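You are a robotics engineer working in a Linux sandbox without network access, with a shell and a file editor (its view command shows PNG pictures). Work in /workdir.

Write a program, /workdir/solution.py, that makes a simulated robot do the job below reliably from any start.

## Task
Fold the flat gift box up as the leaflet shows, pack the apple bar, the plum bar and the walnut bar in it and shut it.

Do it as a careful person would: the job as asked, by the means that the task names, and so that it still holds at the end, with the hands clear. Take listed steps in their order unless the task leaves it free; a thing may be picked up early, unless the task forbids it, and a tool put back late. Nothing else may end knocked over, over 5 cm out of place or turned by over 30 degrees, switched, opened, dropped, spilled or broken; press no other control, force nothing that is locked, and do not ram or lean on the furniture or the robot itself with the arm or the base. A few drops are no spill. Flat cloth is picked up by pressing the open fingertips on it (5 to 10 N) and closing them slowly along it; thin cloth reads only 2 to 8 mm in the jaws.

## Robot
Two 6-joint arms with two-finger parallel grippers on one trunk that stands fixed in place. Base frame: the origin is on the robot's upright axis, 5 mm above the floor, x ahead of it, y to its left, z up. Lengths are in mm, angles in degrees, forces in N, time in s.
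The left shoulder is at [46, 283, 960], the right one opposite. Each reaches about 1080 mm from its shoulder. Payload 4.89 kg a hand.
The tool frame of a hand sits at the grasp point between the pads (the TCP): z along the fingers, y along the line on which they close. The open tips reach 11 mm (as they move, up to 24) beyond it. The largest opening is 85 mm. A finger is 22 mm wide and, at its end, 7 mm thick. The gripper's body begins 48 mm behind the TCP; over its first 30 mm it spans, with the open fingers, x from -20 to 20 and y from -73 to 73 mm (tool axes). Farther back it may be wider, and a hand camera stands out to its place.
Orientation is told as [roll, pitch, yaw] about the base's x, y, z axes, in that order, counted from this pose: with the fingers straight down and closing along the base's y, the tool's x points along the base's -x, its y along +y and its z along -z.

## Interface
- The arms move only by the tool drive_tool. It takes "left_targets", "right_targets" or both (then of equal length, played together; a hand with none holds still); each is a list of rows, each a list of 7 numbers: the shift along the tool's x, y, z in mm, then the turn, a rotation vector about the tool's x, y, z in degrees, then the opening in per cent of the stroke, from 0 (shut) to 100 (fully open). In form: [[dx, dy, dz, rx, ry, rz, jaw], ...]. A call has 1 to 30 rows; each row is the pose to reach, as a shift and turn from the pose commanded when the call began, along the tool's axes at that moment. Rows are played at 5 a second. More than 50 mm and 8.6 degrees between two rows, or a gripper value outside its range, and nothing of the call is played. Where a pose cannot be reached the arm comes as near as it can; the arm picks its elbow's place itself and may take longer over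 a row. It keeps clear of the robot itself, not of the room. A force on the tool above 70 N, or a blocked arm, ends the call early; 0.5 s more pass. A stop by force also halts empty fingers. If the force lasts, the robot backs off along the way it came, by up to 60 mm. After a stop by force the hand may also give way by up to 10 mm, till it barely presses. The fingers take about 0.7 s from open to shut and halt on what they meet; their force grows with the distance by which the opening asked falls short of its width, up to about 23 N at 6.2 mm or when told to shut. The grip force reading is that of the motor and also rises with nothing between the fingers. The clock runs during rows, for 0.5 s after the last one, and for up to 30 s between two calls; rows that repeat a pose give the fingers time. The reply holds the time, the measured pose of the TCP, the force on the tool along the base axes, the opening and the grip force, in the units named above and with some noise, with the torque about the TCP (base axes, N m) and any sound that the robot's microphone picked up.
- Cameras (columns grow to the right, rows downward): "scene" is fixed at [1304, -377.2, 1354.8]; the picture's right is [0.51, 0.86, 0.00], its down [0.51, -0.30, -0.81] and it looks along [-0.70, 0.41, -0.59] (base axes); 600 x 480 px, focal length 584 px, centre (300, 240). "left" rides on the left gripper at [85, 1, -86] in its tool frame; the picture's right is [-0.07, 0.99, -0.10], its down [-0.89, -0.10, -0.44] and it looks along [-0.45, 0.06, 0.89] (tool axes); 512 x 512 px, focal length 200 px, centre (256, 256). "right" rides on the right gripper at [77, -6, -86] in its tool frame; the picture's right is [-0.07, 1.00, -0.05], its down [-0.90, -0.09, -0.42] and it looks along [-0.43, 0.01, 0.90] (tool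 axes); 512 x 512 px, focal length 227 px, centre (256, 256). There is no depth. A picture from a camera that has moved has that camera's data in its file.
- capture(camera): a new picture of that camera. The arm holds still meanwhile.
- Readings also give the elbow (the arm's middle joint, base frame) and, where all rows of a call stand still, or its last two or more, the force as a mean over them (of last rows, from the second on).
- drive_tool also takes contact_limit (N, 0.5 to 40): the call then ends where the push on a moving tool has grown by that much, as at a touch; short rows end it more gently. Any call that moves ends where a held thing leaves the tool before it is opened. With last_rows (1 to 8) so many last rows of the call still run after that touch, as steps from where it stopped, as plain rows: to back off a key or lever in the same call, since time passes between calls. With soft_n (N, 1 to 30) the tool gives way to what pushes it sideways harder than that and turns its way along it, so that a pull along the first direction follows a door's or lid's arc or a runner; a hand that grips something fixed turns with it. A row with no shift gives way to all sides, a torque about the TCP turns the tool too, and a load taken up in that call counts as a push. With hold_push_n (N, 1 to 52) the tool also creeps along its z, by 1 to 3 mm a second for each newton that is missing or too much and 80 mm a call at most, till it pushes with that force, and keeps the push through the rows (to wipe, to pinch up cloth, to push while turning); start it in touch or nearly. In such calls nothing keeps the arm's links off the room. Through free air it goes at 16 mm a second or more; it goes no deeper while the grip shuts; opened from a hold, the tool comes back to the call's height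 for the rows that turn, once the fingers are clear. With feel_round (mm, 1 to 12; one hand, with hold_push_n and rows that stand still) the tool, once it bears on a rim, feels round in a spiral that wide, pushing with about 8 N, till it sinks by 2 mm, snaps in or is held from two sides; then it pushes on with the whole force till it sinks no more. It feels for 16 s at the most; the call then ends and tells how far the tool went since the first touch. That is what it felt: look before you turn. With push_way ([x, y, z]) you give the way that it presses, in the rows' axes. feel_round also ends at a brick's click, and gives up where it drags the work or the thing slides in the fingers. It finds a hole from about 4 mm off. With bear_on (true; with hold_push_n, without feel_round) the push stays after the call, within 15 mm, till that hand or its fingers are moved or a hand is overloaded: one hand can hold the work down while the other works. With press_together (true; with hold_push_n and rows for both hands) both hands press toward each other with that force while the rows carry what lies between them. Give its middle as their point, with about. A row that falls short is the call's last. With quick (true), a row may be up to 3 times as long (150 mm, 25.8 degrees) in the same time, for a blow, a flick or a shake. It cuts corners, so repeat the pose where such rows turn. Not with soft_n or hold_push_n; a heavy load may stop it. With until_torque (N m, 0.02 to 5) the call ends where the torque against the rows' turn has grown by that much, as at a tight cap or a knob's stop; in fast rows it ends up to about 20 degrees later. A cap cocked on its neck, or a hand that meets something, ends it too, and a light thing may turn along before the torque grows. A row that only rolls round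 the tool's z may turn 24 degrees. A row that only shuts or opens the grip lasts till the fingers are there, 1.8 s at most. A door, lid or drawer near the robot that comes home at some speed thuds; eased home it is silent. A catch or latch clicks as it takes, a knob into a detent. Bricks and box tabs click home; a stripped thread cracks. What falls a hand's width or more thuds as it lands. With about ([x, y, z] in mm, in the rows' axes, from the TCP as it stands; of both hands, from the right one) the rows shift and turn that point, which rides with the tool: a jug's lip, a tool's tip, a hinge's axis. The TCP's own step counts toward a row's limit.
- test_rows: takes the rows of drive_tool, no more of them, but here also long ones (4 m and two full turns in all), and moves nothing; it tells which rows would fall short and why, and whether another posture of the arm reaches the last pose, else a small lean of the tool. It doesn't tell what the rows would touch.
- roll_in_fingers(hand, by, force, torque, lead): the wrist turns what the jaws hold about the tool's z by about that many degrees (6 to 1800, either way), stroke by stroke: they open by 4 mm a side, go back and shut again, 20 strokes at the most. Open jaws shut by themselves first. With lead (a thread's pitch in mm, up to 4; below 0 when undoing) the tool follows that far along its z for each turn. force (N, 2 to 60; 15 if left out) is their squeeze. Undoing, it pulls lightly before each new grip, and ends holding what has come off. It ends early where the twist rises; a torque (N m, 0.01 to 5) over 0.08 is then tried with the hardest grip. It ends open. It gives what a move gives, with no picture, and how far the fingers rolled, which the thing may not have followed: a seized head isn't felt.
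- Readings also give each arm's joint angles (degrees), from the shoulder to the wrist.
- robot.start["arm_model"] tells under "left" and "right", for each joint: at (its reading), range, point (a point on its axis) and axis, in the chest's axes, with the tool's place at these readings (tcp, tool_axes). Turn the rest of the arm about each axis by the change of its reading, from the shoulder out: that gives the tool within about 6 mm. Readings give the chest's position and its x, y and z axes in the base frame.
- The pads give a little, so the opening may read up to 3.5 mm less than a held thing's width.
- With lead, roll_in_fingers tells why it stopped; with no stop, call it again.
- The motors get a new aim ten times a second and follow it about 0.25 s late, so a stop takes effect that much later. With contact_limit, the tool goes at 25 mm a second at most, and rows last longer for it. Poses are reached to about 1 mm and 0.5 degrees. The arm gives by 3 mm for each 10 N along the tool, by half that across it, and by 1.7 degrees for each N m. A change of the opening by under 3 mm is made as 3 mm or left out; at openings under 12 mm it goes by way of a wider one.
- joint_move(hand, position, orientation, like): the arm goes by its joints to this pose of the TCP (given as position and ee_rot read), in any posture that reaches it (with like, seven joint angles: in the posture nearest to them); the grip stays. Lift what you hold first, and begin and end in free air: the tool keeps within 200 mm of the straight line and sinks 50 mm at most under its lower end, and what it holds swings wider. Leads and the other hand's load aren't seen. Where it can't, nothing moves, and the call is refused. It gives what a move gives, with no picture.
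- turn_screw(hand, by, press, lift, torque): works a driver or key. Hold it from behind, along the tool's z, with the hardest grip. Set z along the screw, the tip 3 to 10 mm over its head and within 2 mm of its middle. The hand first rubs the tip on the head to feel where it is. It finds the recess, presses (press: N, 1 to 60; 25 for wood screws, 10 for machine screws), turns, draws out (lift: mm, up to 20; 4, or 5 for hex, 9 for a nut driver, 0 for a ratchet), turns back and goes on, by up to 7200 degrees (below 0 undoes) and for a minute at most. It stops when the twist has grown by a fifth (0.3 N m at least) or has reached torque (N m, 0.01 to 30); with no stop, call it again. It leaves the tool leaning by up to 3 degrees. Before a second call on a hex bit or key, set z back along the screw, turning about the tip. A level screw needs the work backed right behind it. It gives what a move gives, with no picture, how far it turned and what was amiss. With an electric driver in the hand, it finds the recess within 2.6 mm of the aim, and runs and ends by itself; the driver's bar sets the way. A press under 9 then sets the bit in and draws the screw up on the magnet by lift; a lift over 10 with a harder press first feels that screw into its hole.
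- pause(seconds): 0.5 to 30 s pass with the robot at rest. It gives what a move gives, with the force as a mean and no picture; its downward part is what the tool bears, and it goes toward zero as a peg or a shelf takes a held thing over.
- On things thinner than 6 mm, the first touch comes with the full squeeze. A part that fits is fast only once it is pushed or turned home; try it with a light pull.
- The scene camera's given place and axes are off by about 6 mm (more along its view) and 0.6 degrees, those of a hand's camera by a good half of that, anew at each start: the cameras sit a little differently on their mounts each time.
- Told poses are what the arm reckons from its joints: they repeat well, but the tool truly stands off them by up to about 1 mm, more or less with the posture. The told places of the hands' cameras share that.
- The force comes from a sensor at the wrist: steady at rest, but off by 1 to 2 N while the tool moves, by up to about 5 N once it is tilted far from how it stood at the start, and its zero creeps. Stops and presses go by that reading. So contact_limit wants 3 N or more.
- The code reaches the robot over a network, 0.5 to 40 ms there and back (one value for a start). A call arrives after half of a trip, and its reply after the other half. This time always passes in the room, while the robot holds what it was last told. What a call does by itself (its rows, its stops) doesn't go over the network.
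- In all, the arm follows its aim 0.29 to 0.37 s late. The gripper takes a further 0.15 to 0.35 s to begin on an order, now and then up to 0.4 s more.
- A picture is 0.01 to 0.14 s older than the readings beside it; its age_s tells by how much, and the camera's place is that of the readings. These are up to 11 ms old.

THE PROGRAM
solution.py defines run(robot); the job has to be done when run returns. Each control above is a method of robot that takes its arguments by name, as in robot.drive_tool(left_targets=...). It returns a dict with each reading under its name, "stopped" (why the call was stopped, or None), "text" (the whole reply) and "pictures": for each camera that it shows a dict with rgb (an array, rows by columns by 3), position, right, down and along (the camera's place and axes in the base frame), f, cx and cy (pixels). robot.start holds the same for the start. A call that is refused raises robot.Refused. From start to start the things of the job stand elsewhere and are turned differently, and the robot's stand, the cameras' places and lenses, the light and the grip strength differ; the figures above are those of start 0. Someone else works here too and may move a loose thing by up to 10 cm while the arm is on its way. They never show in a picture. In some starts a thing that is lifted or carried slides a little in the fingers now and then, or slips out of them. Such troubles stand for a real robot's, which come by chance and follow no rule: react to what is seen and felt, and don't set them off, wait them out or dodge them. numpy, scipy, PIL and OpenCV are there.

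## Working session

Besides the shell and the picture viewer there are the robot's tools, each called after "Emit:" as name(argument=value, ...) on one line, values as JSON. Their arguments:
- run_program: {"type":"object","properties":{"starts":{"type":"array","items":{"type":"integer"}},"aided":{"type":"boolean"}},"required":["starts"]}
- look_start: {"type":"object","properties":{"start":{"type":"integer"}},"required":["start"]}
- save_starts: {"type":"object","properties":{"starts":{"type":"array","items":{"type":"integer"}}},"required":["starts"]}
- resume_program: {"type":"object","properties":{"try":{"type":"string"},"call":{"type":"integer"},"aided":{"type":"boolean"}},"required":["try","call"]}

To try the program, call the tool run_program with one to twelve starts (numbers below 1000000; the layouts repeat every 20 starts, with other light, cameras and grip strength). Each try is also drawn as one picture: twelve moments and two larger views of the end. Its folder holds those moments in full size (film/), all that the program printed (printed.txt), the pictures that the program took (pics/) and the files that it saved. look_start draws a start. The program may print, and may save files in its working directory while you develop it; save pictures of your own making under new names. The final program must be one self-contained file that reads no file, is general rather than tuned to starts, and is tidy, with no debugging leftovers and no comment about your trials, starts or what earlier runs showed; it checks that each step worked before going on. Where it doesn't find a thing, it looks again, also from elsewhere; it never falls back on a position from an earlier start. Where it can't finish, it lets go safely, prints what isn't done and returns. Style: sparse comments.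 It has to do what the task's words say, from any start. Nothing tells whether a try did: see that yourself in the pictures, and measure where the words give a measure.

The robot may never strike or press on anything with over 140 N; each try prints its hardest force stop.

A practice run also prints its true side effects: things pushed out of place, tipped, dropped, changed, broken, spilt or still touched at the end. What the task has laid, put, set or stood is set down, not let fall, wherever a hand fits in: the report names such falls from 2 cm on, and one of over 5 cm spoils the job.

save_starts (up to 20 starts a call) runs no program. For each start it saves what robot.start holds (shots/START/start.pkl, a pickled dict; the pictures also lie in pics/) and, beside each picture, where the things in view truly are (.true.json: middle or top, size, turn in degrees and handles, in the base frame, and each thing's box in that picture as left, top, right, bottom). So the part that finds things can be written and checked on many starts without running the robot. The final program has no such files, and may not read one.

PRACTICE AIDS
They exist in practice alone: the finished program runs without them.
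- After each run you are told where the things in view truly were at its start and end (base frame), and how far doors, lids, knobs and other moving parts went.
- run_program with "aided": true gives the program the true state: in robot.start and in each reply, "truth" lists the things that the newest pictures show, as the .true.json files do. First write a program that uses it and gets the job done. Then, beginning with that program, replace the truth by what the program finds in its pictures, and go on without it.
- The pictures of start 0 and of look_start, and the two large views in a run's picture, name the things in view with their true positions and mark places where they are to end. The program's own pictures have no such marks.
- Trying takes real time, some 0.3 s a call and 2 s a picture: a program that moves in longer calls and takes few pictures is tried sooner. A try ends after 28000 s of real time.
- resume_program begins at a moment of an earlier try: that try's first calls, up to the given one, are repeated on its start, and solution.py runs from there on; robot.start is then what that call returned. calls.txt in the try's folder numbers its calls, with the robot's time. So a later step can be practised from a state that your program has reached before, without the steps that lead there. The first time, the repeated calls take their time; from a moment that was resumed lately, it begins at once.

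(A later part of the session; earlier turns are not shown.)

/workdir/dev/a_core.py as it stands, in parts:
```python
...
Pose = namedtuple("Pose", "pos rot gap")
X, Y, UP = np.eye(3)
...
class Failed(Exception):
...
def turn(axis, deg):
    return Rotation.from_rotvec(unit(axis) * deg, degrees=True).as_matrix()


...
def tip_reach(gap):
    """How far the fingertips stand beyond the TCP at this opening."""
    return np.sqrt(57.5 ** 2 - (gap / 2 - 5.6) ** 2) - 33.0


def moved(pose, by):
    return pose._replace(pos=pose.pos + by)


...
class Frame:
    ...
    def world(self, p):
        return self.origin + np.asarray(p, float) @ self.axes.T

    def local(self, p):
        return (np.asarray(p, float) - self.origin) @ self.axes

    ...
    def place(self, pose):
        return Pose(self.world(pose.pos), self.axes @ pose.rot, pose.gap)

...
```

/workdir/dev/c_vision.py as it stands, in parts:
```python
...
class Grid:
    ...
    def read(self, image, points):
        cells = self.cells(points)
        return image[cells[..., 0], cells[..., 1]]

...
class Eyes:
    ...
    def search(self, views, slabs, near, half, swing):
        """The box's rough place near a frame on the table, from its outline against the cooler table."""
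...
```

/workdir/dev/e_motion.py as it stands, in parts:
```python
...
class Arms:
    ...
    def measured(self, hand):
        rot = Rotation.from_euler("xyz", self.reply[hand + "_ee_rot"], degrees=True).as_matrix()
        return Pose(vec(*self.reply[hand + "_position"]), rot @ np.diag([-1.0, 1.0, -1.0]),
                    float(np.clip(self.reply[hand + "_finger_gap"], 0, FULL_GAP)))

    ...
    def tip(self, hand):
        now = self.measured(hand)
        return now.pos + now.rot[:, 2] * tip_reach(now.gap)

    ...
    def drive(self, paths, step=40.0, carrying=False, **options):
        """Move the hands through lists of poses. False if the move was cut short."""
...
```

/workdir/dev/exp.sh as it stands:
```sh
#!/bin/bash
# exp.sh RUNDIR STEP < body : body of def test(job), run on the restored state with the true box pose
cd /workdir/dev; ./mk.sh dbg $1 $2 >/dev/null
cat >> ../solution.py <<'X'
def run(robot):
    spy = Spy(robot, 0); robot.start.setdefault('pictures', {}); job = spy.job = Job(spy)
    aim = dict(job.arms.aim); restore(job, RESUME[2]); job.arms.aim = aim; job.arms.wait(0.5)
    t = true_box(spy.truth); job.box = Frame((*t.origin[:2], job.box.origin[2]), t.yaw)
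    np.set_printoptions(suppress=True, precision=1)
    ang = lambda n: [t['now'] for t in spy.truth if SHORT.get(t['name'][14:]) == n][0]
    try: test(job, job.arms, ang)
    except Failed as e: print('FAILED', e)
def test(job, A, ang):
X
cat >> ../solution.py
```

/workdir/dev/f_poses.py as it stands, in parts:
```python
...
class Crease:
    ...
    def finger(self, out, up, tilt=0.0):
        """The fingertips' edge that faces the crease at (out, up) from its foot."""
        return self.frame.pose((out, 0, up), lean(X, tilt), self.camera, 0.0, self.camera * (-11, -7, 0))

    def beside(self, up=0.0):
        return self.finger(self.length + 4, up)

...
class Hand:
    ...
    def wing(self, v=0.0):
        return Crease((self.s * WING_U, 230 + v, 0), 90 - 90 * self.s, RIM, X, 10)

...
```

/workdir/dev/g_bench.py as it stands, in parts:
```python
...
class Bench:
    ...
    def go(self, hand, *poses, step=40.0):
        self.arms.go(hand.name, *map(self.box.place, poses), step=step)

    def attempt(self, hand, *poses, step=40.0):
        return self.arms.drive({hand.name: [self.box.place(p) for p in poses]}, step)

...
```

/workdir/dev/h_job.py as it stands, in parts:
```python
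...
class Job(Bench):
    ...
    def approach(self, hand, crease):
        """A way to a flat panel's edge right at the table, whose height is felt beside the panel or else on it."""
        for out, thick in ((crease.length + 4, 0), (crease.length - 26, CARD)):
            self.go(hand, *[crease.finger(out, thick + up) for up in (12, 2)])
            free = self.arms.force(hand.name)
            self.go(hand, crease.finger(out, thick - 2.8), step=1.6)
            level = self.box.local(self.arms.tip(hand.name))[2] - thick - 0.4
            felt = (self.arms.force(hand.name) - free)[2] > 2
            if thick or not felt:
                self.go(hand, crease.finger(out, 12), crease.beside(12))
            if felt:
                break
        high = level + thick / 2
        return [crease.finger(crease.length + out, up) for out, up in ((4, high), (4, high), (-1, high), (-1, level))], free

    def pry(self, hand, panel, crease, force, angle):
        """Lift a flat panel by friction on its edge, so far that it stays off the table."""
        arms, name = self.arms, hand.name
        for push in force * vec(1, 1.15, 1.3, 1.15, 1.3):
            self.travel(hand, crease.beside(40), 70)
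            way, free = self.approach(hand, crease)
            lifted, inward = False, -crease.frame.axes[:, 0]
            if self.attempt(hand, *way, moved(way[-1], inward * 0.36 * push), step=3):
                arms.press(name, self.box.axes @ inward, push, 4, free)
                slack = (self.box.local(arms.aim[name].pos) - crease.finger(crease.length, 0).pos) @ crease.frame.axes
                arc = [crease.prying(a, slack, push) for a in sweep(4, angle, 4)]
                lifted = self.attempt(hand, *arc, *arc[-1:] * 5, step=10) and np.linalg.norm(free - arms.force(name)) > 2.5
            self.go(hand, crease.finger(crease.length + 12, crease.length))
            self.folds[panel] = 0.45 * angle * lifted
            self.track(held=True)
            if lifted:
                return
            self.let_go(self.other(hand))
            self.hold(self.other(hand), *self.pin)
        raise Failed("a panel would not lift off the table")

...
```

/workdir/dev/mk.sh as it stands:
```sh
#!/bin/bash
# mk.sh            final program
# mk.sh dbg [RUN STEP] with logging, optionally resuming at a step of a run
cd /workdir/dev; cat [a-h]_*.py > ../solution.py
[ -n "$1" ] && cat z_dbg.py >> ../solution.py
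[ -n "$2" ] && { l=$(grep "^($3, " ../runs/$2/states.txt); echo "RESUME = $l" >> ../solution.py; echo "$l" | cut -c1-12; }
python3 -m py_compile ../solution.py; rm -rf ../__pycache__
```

Emit:
resume_program(try="052_start42", call=288, aided=true)

```text
start 42: the program ran to its end; ended at 618 s after 40 calls; force stops 2, the hardest at 115 N; side effects: orchard box lid is still touched; picture: runs/056_start42/film.png
truly, at the start (base frame, mm): flat gift box middle [625.0, -230.0, 751.0], turned 85.0 degrees; apple bar middle [457.0, -8.0, 759.0], turned 15.0 degrees; flat gift box inside top [623.0, -229.0, 753.0], turned 85.0 degrees; plum bar middle [604.0, -49.0, 759.0], turned -26.0 degrees; walnut bar middle [853.0, -88.0, 759.0], turned -36.0 degrees; leaflet middle [658.0, 130.0, 882.0], turned -14.0 degrees; flat gift box left back ear middle [506.0, -325.0, 751.0], turned to 0.0 degrees (shut 90.0, open 0.0); flat gift box left lid wing middle [398.0, -306.0, 751.0], turned to 0.0 degrees (shut 90.0, open 0.0); flat gift box left side middle [616.0, -335.0, 751.0], turned to 0.0 degrees (shut 90.0, open 0.0); flat gift box back wall middle [514.0, -220.0, 751.0], turned to -0.0 degrees (shut 90.0, open 0.0); flat gift box lid middle [409.0, -211.0, 751.0], turned to 0.0 degrees (shut 90.0, open 0.0); flat gift box left front ear middle [728.0, -344.0, 751.0], turned to -0.0 degrees (shut 90.0, open 0.0); flat gift box right back ear middle [524.0, -115.0, 751.0], turned to 0.0 degrees (shut 90.0, open 0.0); flat gift box lid flap middle [309.0, -203.0, 751.0], turned to -0.0 degrees (shut 90.0, open 0.0); flat gift box right side middle [634.0, -124.0, 751.0], turned to 0.0 degrees (shut 90.0, open 0.0); flat gift box right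 lid wing middle [414.0, -116.0, 751.0], turned to 0.0 degrees (shut 90.0, open 0.0)
truly, at the end (base frame, mm): flat gift box middle [570.0, -203.0, 753.0], turned 86.0 degrees; apple bar middle [457.0, -8.0, 759.0], turned 15.0 degrees; flat gift box inside top [568.0, -203.0, 755.0], turned 86.0 degrees; plum bar middle [604.0, -49.0, 759.0], turned -26.0 degrees; walnut bar middle [853.0, -88.0, 759.0], turned -36.0 degrees; flat gift box lid middle [354.0, -187.0, 751.0], turned to -0.5 degrees (shut 90.0, open 0.0); flat gift box left lid wing middle [344.0, -283.0, 751.0], turned to 0.1 degrees (shut 90.0, open 0.0); flat gift box right lid wing middle [357.0, -107.0, 770.0], turned to 80.6 degrees (shut 90.0, open 0.0); flat gift box back wall middle [459.0, -195.0, 751.0], turned to 1.7 degrees (shut 90.0, open 0.0); flat gift box lid flap middle [268.0, -181.0, 770.0], turned to 76.6 degrees (shut 90.0, open 0.0); flat gift box right back ear middle [490.0, -142.0, 776.0], turned to 89.4 degrees (shut 90.0, open 0.0); flat gift box left back ear middle [482.0, -251.0, 775.0], turned to 89.9 degrees (shut 90.0, open 0.0); flat gift box right side middle [575.0, -121.0, 777.0], turned to 89.4 degrees (shut 90.0, open 0.0); flat gift box left side middle [563.0, -284.0, 777.0], turned to 91.0 degrees (shut 90.0, open 0.0); flat gift box wall top middle [652.0, -209.0, 803.0], turned to 90.8 degrees (shut 90.0, open 0.0); flat gift box front wall middle [656.0, -209.0, 780.0], turned to 89.4 degrees (shut 90.0, open 0.0)
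truly, parts that move: flat gift box left back ear turns from 90 (shut) to 0 (open) degrees: 0 at the start, 0 to 90 on the way, 89.9 at the end; flat gift box left lid wing turns from 90 (shut) to 0 (open) degrees: 0 at the start, 0 to 0.1 on the way, 0.1 at the end; flat gift box left side turns from 90 (shut) to 0 (open) degrees: 0 at the start, 0 to 91 on the way, 91 at the end; flat gift box back wall turns from 90 (shut) to 0 (open) degrees: -0 at the start, -0 to 1.7 on the way, 1.7 at the end; flat gift box lid turns from 90 (shut) to 0 (open) degrees: 0 at the start, -0.5 to 0 on the way, -0.5 at the end; flat gift box left front ear turns from 90 (shut) to 0 (open) degrees: -0 at the start, -0 to -0 on the way, -0 at the end; flat gift box right back ear turns from 90 (shut) to 0 (open) degrees: 0 at the start, 0 to 89.4 on the way, 89.4 at the end; flat gift box lid flap turns from 90 (shut) to 0 (open) degrees: -0 at the start, -0 to 76.7 on the way, 76.6 at the end
spare 19.53654977607306 [ 326.2 -316.4  774.5]
down every row is in reach
up every row is in reach
-x right hand would fall short: row 10, 11, 12, 13, 14, 15, 16, 17, 18, 19, 20, 21, 22, 23, 24, 25, 26, 27, 28, 29, 30 (row 10: the arm would meet the robot's body; short by 5.0 mm and 0.0 degrees; another posture of the arm reaches the last pose)
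-y right hand would fall short: row 28, 29, 30 (row 28: the arm would meet the robot's body; short by 4.0 mm and 0.0 degrees; no clear posture reaches the last pose from here; it does with the tool turned by [-1.0, -15.0, 0.0] degrees about the base axes)
+y every row is in reach
done 40
20 0 stopped in row 15 (right hand): the force on the tool passed its limit at 115 N (the readings are from after t [346.7, -316.3, 773.6] [0.7, -0.3, -0.2]
done 20
done 0
```

```bash
cd /workdir/dev && grep -E "^[0-9]+ run" ../runs/056_start42/log.txt | cut -c1-330 | sed -n '10,42p'; grep -n -B6 -A3 "passed its limit" ../runs/031_start5/log.txt | cut -c1-200
```

```text
10 run 456s r(-131.3,232.6,17.4) F(-0.3,0.7,-0.5) | B(0,-0,6,0d,tilt1)
11 run 458s r(-128.2,192.8,2.4) F(-0.1,0.8,-0.5) |
12 run 464s r(-128.3,192.5,2.3) F(0.2,1.1,-0.6) |
13 run 471s r(-128.4,192.9,2.1) F(-0.2,1.2,-0.7) |
14 run 477s r(-128.7,192.7,2.3) F(0.3,1.3,-0.7) |
15 run 484s r(-128.2,192.7,2.4) F(-0.4,0.6,-0.5) |
16 run 491s r(-128.4,192.6,2.2) F(0.9,1.3,0.0) |
17 run 497s r(-128.0,192.0,2.1) F(-0.2,0.8,-1.0) |
18 run 504s r(-128.2,192.3,2.3) F(0.4,0.6,-0.9) |
19 run 511s r(-128.4,192.8,1.8) F(0.2,0.8,-0.4) |
20 run 511s r(-128.7,192.4,17.1) F(-0.9,0.4,0.0) |
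21 run 512s r(-129.4,212.2,2.3) F(0.2,1.0,-0.1) |
22 run 516s r(-129.6,212.4,1.0) F(-0.2,-0.7,-0.2) | stops so far: 1, the hardest at 115 N stopped in row 15 (right hand): the force on the tool passed its limit at 115 N (the readings are from after the stop); the commanded pose is now the measured o
23 run 516s r(-129.7,211.9,1.3) F(0.2,-0.7,0.4) | stops so far: 2, the hardest at 115 N stopped in row 1 (right hand): the force on the tool passed its limit at 101 N (the readings are from after the stop); the commanded pose is now the measured on
24 run 523s r(-129.5,212.6,0.8) F(0.0,0.9,0.1) | stops so far: 2, the hardest at 115 N
25 run 530s r(-129.5,212.5,0.8) F(-0.3,0.7,-0.2) | stops so far: 2, the hardest at 115 N
26 run 536s r(-129.5,212.5,0.8) F(-0.1,1.0,0.0) | stops so far: 2, the hardest at 115 N
27 run 543s r(-129.5,212.5,0.8) F(-0.1,0.7,-0.2) | stops so far: 2, the hardest at 115 N
28 run 550s r(-129.5,212.5,0.8) F(0.1,0.8,0.1) | stops so far: 2, the hardest at 115 N
29 run 556s r(-129.5,212.5,0.8) F(-0.2,0.7,0.0) | stops so far: 2, the hardest at 115 N
30 run 563s r(-129.5,212.5,0.8) F(-0.0,0.6,-0.2) | stops so far: 2, the hardest at 115 N
31 run 564s r(-129.5,212.4,15.7) F(0.7,0.9,-0.7) | stops so far: 2, the hardest at 115 N
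32 run 565s r(-131.1,232.7,0.9) F(0.3,0.7,-0.9) | B(-0,-2,6,0d,tilt1) stops so far: 2, the hardest at 115 N
33 run 571s r(-131.1,232.8,0.7) F(0.3,0.6,-0.3) | stops so far: 2, the hardest at 115 N
34 run 578s r(-131.1,232.9,0.7) F(0.3,0.7,-0.3) | stops so far: 2, the hardest at 115 N
35 run 585s r(-131.0,233.0,0.7) F(0.4,0.8,-0.4) | stops so far: 2, the hardest at 115 N
36 run 591s r(-131.0,233.0,0.7) F(0.3,0.9,-0.4) | stops so far: 2, the hardest at 115 N
37 run 598s r(-131.0,233.1,0.7) F(0.5,0.9,-0.5) | stops so far: 2, the hardest at 115 N
38 run 605s r(-131.0,233.2,0.7) F(0.2,0.9,-0.4) | stops so far: 2, the hardest at 115 N
39 run 611s r(-131.0,233.2,0.9) F(0.4,0.6,-0.3) | stops so far: 2, the hardest at 115 N
40 run 618s r(-131.2,233.1,0.9) F(0.1,0.7,-0.2) | stops so far: 2, the hardest at 115 N
146-111 fold_ears 182s r(122.3,0.3,32.0) F(0.1,0.2,-0.1) |
147-112 fold_ears 184s r(144.3,-0.0,75.8) F(-0.0,-0.2,-0.2) | RS=90
148-STEP 2 112 locking the front wall
149-113 pry 187s r(-0.2,-197.9,39.9) F(0.1,0.3,-0.3) |
150-114 pry 188s r(0.2,-197.9,2.2) F(-0.1,0.0,0.4) |
151-115 pry 189s r(-0.5,-197.7,0.6) F(-1.6,-0.8,5.4) |
152:116 pry 190s r(0.6,-192.2,0.9) F(0.4,0.1,0.1) | stops so far: 1, the hardest at 70 N stopped in row 4 (right hand): the force on the tool passed its limit at 70 N (the readings are from after the 
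153-FAILED the right hand was held up
154-117 lift_off 191s l(-23.3,37.5,7.7) F(-0.2,0.0,3.0) g20 | stops so far: 1, the hardest at 70 N
155-118 lift_off 193s l(-23.6,36.4,201.9) F(0.5,0.2,-2.4) g20 | stops so far: 1, the hardest at 70 N
```

View /workdir/runs/056_start42/film.png

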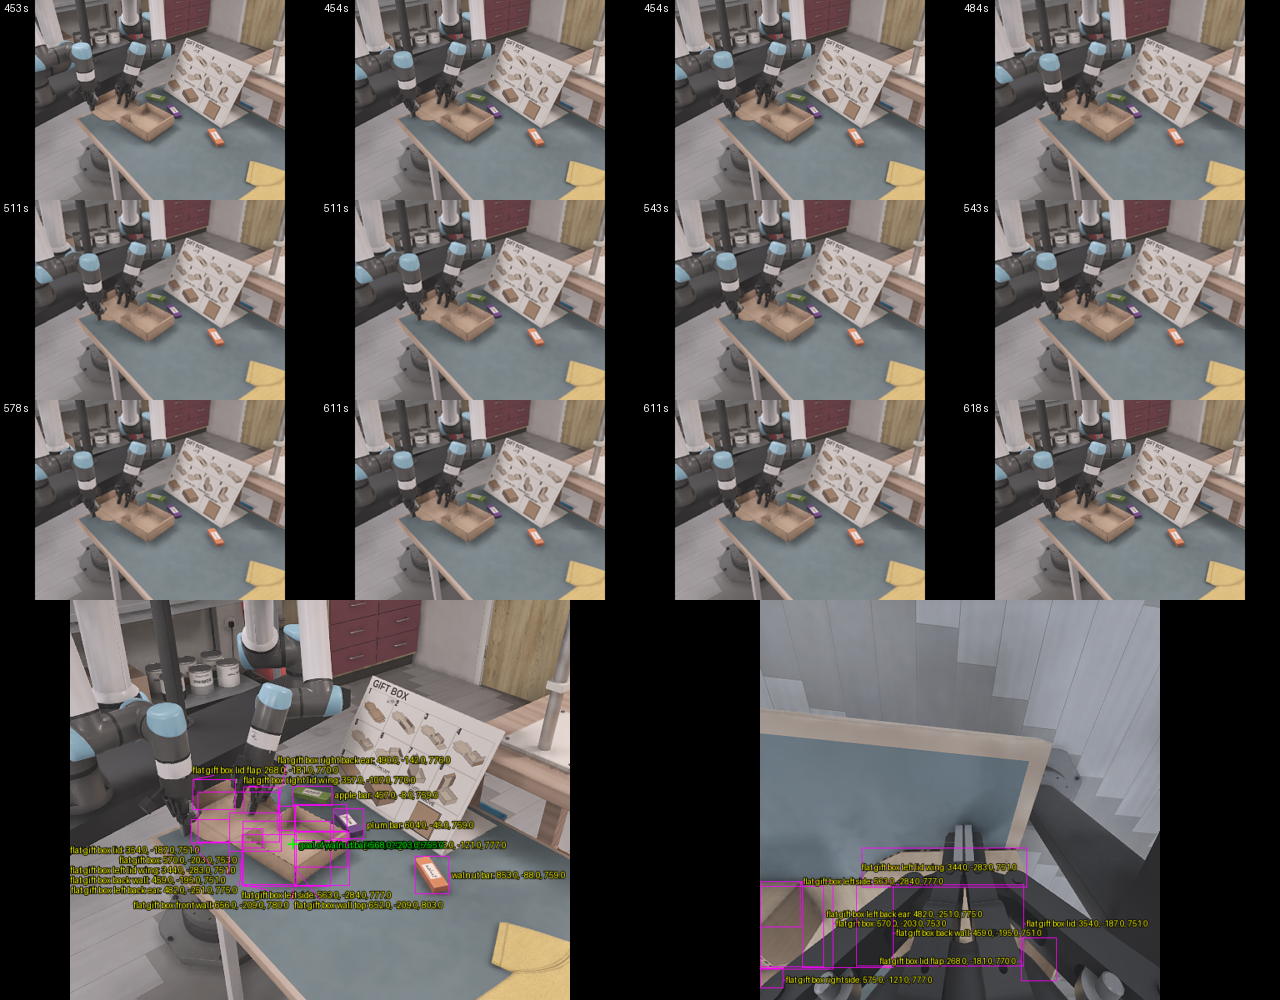

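```bash
cd /workdir/dev && ./exp.sh 052_start42 5 <<'X'
    R = A.robot
    m = A.measured('right')._replace(gap=0.0); A.aim['right'] = m
    cr = job.hands[1].wing(); tip0 = job.box.local(A.tip('right'))
    def to(*p):
        for _ in range(6):
            if A.drive({'right': list(p)}): return
    for label, dv, tilt, roll in (('square', 0, 0, 0), ('tilt2', 0, 2, 0), ('roll2', 0, 0, 2), ('both2', 0, 2, 2), ('square-20', -20, 0, 0), ('square-60', -60, 0, 0)):
        base = job.box.place(cr.beside(0)); 
        rot = job.box.axes @ turn(Y, -tilt) @ turn(X, roll) @ job.box.axes.T @ base.rot
        P = lambda h: Pose(job.box.world((tip0[0], tip0[1]+dv, h)) - rot[:,2]*tip_reach(0), rot, 0.0)
        to(moved(A.aim['right'], UP*12)); to(P(12), P(3))
        out = []
        for i in range(6):
            hs = list(np.linspace(2.5, 0, 15)) + list(np.linspace(0, 3, 15))
            if not A.drive({'right': [P(h) for h in hs]}):
                out.append((re.search(r'limit at (\d+)', A.reply['text'])[1], round(job.box.local(A.tip('right'))[2], 1), A.reply['right_ee_rot']))
                to(P(12)); to(P(3))
        print(label, out)
X
```

```text
(no output)
```

Emit:
resume_program(try="052_start42", call=288, aided=true)

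```text
start 42: the program ran to its end; ended at 706 s after 52 calls; force stops 0; side effects: orchard box lid is still touched; picture: runs/057_start42/film.png
truly, at the start (base frame, mm): flat gift box middle [625.0, -230.0, 751.0], turned 85.0 degrees; apple bar middle [457.0, -8.0, 759.0], turned 15.0 degrees; flat gift box inside top [623.0, -229.0, 753.0], turned 85.0 degrees; plum bar middle [604.0, -49.0, 759.0], turned -26.0 degrees; walnut bar middle [853.0, -88.0, 759.0], turned -36.0 degrees; leaflet middle [658.0, 130.0, 882.0], turned -14.0 degrees; flat gift box left back ear middle [506.0, -325.0, 751.0], turned to 0.0 degrees (shut 90.0, open 0.0); flat gift box left lid wing middle [398.0, -306.0, 751.0], turned to 0.0 degrees (shut 90.0, open 0.0); flat gift box left side middle [616.0, -335.0, 751.0], turned to 0.0 degrees (shut 90.0, open 0.0); flat gift box back wall middle [514.0, -220.0, 751.0], turned to -0.0 degrees (shut 90.0, open 0.0); flat gift box lid middle [409.0, -211.0, 751.0], turned to 0.0 degrees (shut 90.0, open 0.0); flat gift box left front ear middle [728.0, -344.0, 751.0], turned to -0.0 degrees (shut 90.0, open 0.0); flat gift box right back ear middle [524.0, -115.0, 751.0], turned to 0.0 degrees (shut 90.0, open 0.0); flat gift box lid flap middle [309.0, -203.0, 751.0], turned to -0.0 degrees (shut 90.0, open 0.0); flat gift box right side middle [634.0, -124.0, 751.0], turned to 0.0 degrees (shut 90.0, open 0.0); flat gift box right lid wing middle [414.0, -116.0, 751.0], turned to 0.0 degrees (shut 90.0, open 0.0)
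truly, at the end (base frame, mm): flat gift box middle [568.0, -203.0, 754.0], turned 86.0 degrees; apple bar middle [457.0, -8.0, 759.0], turned 15.0 degrees; flat gift box inside top [566.0, -203.0, 755.0], turned 86.0 degrees; plum bar middle [604.0, -49.0, 759.0], turned -26.0 degrees; walnut bar middle [853.0, -88.0, 759.0], turned -36.0 degrees; flat gift box lid middle [353.0, -187.0, 751.0], turned to 0.0 degrees (shut 90.0, open 0.0); flat gift box right lid wing middle [355.0, -107.0, 770.0], turned to 80.5 degrees (shut 90.0, open 0.0); flat gift box left lid wing middle [342.0, -282.0, 751.0], turned to 0.2 degrees (shut 90.0, open 0.0); flat gift box back wall middle [458.0, -195.0, 751.0], turned to 1.4 degrees (shut 90.0, open 0.0); flat gift box lid flap middle [267.0, -180.0, 770.0], turned to 76.6 degrees (shut 90.0, open 0.0); flat gift box left back ear middle [481.0, -251.0, 775.0], turned to 89.9 degrees (shut 90.0, open 0.0); flat gift box right back ear middle [488.0, -142.0, 776.0], turned to 89.4 degrees (shut 90.0, open 0.0); flat gift box left side middle [562.0, -284.0, 778.0], turned to 91.0 degrees (shut 90.0, open 0.0); flat gift box right side middle [574.0, -121.0, 778.0], turned to 89.4 degrees (shut 90.0, open 0.0); flat gift box inner wall middle [647.0, -209.0, 780.0], turned to 88.4 degrees (shut 90.0, open 0.0); flat gift box wall top middle [650.0, -209.0, 804.0], turned to 90.8 degrees (shut 90.0, open 0.0)
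truly, parts that move: flat gift box left back ear turns from 90 (shut) to 0 (open) degrees: 0 at the start, 0 to 90 on the way, 89.9 at the end; flat gift box left lid wing turns from 90 (shut) to 0 (open) degrees: 0 at the start, 0 to 0.2 on the way, 0.2 at the end; flat gift box left side turns from 90 (shut) to 0 (open) degrees: 0 at the start, 0 to 91 on the way, 91 at the end; flat gift box back wall turns from 90 (shut) to 0 (open) degrees: -0 at the start, -0 to 1.4 on the way, 1.4 at the end; flat gift box lid turns from 90 (shut) to 0 (open) degrees: 0 at the start, 0 to 0 on the way, 0 at the end; flat gift box left front ear turns from 90 (shut) to 0 (open) degrees: -0 at the start, -0 to -0 on the way, -0 at the end; flat gift box right back ear turns from 90 (shut) to 0 (open) degrees: 0 at the start, 0 to 89.4 on the way, 89.4 at the end; flat gift box lid flap turns from 90 (shut) to 0 (open) degrees: -0 at the start, -0 to 76.7 on the way, 76.6 at the end
square []
tilt2 []
roll2 []
both2 []
square-20 []
square-60 []
```

```bash
cd /workdir/dev && ./exp.sh 052_start42 5 <<'X'
    R = A.robot
    m = A.measured('right')._replace(gap=0.0); A.aim['right'] = m
    cr = job.hands[1].wing(); tip0 = job.box.local(A.tip('right'))
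    def to(*p):
        for _ in range(6):
            if A.drive({'right': list(p)}): return
            print('   again', re.search(r'limit at (\d+)', A.reply['text'])[1])
    for label, dv, tilt, roll in (('both2', 0, 2, 2), ('tilt2', 0, 2, 0), ('roll2', 0, 0, 2), ('square', 0, 0, 0), ('square-20', -20, 0, 0), ('square-60', -60, 0, 0)):
        base = job.box.place(cr.beside(0)); 
        rot = job.box.axes @ turn(Y, -tilt) @ turn(X, roll) @ job.box.axes.T @ base.rot
        P = lambda h: Pose(job.box.world((tip0[0], tip0[1]+dv, h)) - rot[:,2]*tip_reach(0), rot, 0.0)
        to(moved(A.aim['right'], UP*12)); to(P(12), P(2))
        out = []
        for i in range(14):
            hs = [0.4, -1.2, -2.8, -2.8, -2.8, -2.8, 2, 2, 2, 2] * 3
            if not A.drive({'right': [P(h) for h in hs]}):
                out.append((re.search(r'row (\d+)', A.reply['text'])[1], re.search(r'limit at (\d+)', A.reply['text'])[1], round(job.box.local(A.tip('right'))[2], 1), A.reply['right_ee_rot']))
                to(P(12)); to(P(2))
        print(label, out)
X
```

```text
(no output)
```

Emit:
resume_program(try="052_start42", call=288, aided=true)

```text
start 42: the program ran to its end; ended at 1020 s after 106 calls; force stops 4, the hardest at 177 N; side effects: orchard box lid is still touched; picture: runs/058_start42/film.png
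truly, at the start (base frame, mm): flat gift box middle [625.0, -230.0, 751.0], turned 85.0 degrees; apple bar middle [457.0, -8.0, 759.0], turned 15.0 degrees; flat gift box inside top [623.0, -229.0, 753.0], turned 85.0 degrees; plum bar middle [604.0, -49.0, 759.0], turned -26.0 degrees; walnut bar middle [853.0, -88.0, 759.0], turned -36.0 degrees; leaflet middle [658.0, 130.0, 882.0], turned -14.0 degrees; flat gift box left back ear middle [506.0, -325.0, 751.0], turned to 0.0 degrees (shut 90.0, open 0.0); flat gift box left lid wing middle [398.0, -306.0, 751.0], turned to 0.0 degrees (shut 90.0, open 0.0); flat gift box left side middle [616.0, -335.0, 751.0], turned to 0.0 degrees (shut 90.0, open 0.0); flat gift box back wall middle [514.0, -220.0, 751.0], turned to -0.0 degrees (shut 90.0, open 0.0); flat gift box lid middle [409.0, -211.0, 751.0], turned to 0.0 degrees (shut 90.0, open 0.0); flat gift box left front ear middle [728.0, -344.0, 751.0], turned to -0.0 degrees (shut 90.0, open 0.0); flat gift box right back ear middle [524.0, -115.0, 751.0], turned to 0.0 degrees (shut 90.0, open 0.0); flat gift box lid flap middle [309.0, -203.0, 751.0], turned to -0.0 degrees (shut 90.0, open 0.0); flat gift box right side middle [634.0, -124.0, 751.0], turned to 0.0 degrees (shut 90.0, open 0.0); flat gift box right lid wing middle [414.0, -116.0, 751.0], turned to 0.0 degrees (shut 90.0, open 0.0)
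truly, at the end (base frame, mm): flat gift box middle [578.0, -202.0, 754.0], turned 87.0 degrees; apple bar middle [457.0, -8.0, 759.0], turned 15.0 degrees; flat gift box inside top [576.0, -202.0, 755.0], turned 87.0 degrees; plum bar middle [604.0, -49.0, 759.0], turned -26.0 degrees; walnut bar middle [853.0, -88.0, 759.0], turned -36.0 degrees; flat gift box lid middle [362.0, -191.0, 751.0], turned to -0.7 degrees (shut 90.0, open 0.0); flat gift box left lid wing middle [354.0, -286.0, 752.0], turned to 0.1 degrees (shut 90.0, open 0.0); flat gift box right lid wing middle [363.0, -110.0, 770.0], turned to 80.5 degrees (shut 90.0, open 0.0); flat gift box lid flap middle [276.0, -186.0, 770.0], turned to 76.5 degrees (shut 90.0, open 0.0); flat gift box back wall middle [468.0, -196.0, 752.0], turned to 2.1 degrees (shut 90.0, open 0.0); flat gift box left back ear middle [491.0, -252.0, 775.0], turned to 89.9 degrees (shut 90.0, open 0.0); flat gift box right back ear middle [497.0, -143.0, 776.0], turned to 89.3 degrees (shut 90.0, open 0.0); flat gift box left side middle [573.0, -283.0, 778.0], turned to 90.9 degrees (shut 90.0, open 0.0); flat gift box right side middle [582.0, -121.0, 778.0], turned to 89.3 degrees (shut 90.0, open 0.0); flat gift box inner wall middle [657.0, -207.0, 780.0], turned to 88.6 degrees (shut 90.0, open 0.0); flat gift box wall top middle [660.0, -207.0, 804.0], turned to 90.6 degrees (shut 90.0, open 0.0)
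truly, parts that move: flat gift box left back ear turns from 90 (shut) to 0 (open) degrees: 0 at the start, 0 to 90 on the way, 89.9 at the end; flat gift box left lid wing turns from 90 (shut) to 0 (open) degrees: 0 at the start, 0 to 0.1 on the way, 0.1 at the end; flat gift box left side turns from 90 (shut) to 0 (open) degrees: 0 at the start, 0 to 91 on the way, 90.9 at the end; flat gift box back wall turns from 90 (shut) to 0 (open) degrees: -0 at the start, -0 to 2.1 on the way, 2.1 at the end; flat gift box lid turns from 90 (shut) to 0 (open) degrees: 0 at the start, -0.7 to 0 on the way, -0.7 at the end; flat gift box left front ear turns from 90 (shut) to 0 (open) degrees: -0 at the start, -0 to -0 on the way, -0 at the end; flat gift box right back ear turns from 90 (shut) to 0 (open) degrees: 0 at the start, 0 to 89.4 on the way, 89.3 at the end; flat gift box lid flap turns from 90 (shut) to 0 (open) degrees: -0 at the start, -0 to 76.7 on the way, 76.5 at the end
both2 []
   again 177
   again 118
tilt2 [('5', '174', np.float64(1.9), [0.0, -1.7, 85.8])]
roll2 []
square [('4', '105', np.float64(1.6), [-0.1, 0.0, 85.8])]
square-20 []
square-60 []
```

```bash
cd /workdir/dev && cat sub.py && python3 - <<'X'
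import re
p='h_job.py'; s=open(p).read()
def sub(a,b):
    global s
    assert s.count(a)==1,(a,s.count(a)); s=s.replace(a,b)
sub("""            self.go(hand, crease.finger(out, thick - 2.8), step=1.6)
""","""            if not self.attempt(hand, crease.finger(out, thick - 2.8), step=1.6):
                return [], free
""")
sub("""            if self.attempt(hand, *way, moved(way[-1]""","""            if way and self.attempt(hand, *way, moved(way[-1]""")
sub("""            self.go(hand, crease.finger(crease.length + 12, crease.length))
""","""            if not any(self.attempt(hand, crease.finger(crease.length + 12, crease.length)) for _ in range(4)):
                raise Failed(f"the {name} hand is caught at the table")
""")
open(p,'w').write(s)
X
./mk.sh dbg; cat sm
```

```text
def sub(f,a,b):
    f='/workdir/dev/'+f; s=open(f).read(); assert s.count(a)==1,(f,a,s.count(a)); open(f,'w').write(s.replace(a,b))
def span(f,a,b,new):
    f='/workdir/dev/'+f; s=open(f).read(); i=s.index(a); j=s.index(b,i+1) if b else len(s); open(f,'w').write(s[:i]+new+s[j:])
#!/bin/bash
# sm [run number]: one summary per start
cd /workdir; date +%T; n=${1:-$(ls runs | tail -1 | cut -c1-3)}
for d in runs/${n}_*; do L=$d/log.txt
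 echo "${d#runs/} $(grep -h STEP $L | tail -1 | cut -d' ' -f2) $(grep -h 'FAILED\|DONE' $L | tr '\n' ' ')$(grep -h '^END' $L | tr ' ' '\n' | awk -F= 'NF>1&&($2<87||$2>93){printf $0" "} NF>1{n++} END{printf "n"n}')$(for k in a p w; do grep -o " $k([^)]*)" $L | tail -1 | tr -d '\n'; done) BW$(sed -n '/^STEP 4/,/^STEP 5/p' $L | grep -o 'BW=[0-9]*' | cut -c4- | sort -n | tail -1) pry$(grep -c ' pry ' $L) take$(grep -c ' take ' $L) $(grep -o 'out of reach\|thud\|LEAF\|leant\|passed its limit\|ease_tabs\|shows.*True\|seek_around\|look_around' $L | sort | uniq -c | tr -s ' \n' ' ')"; done
```

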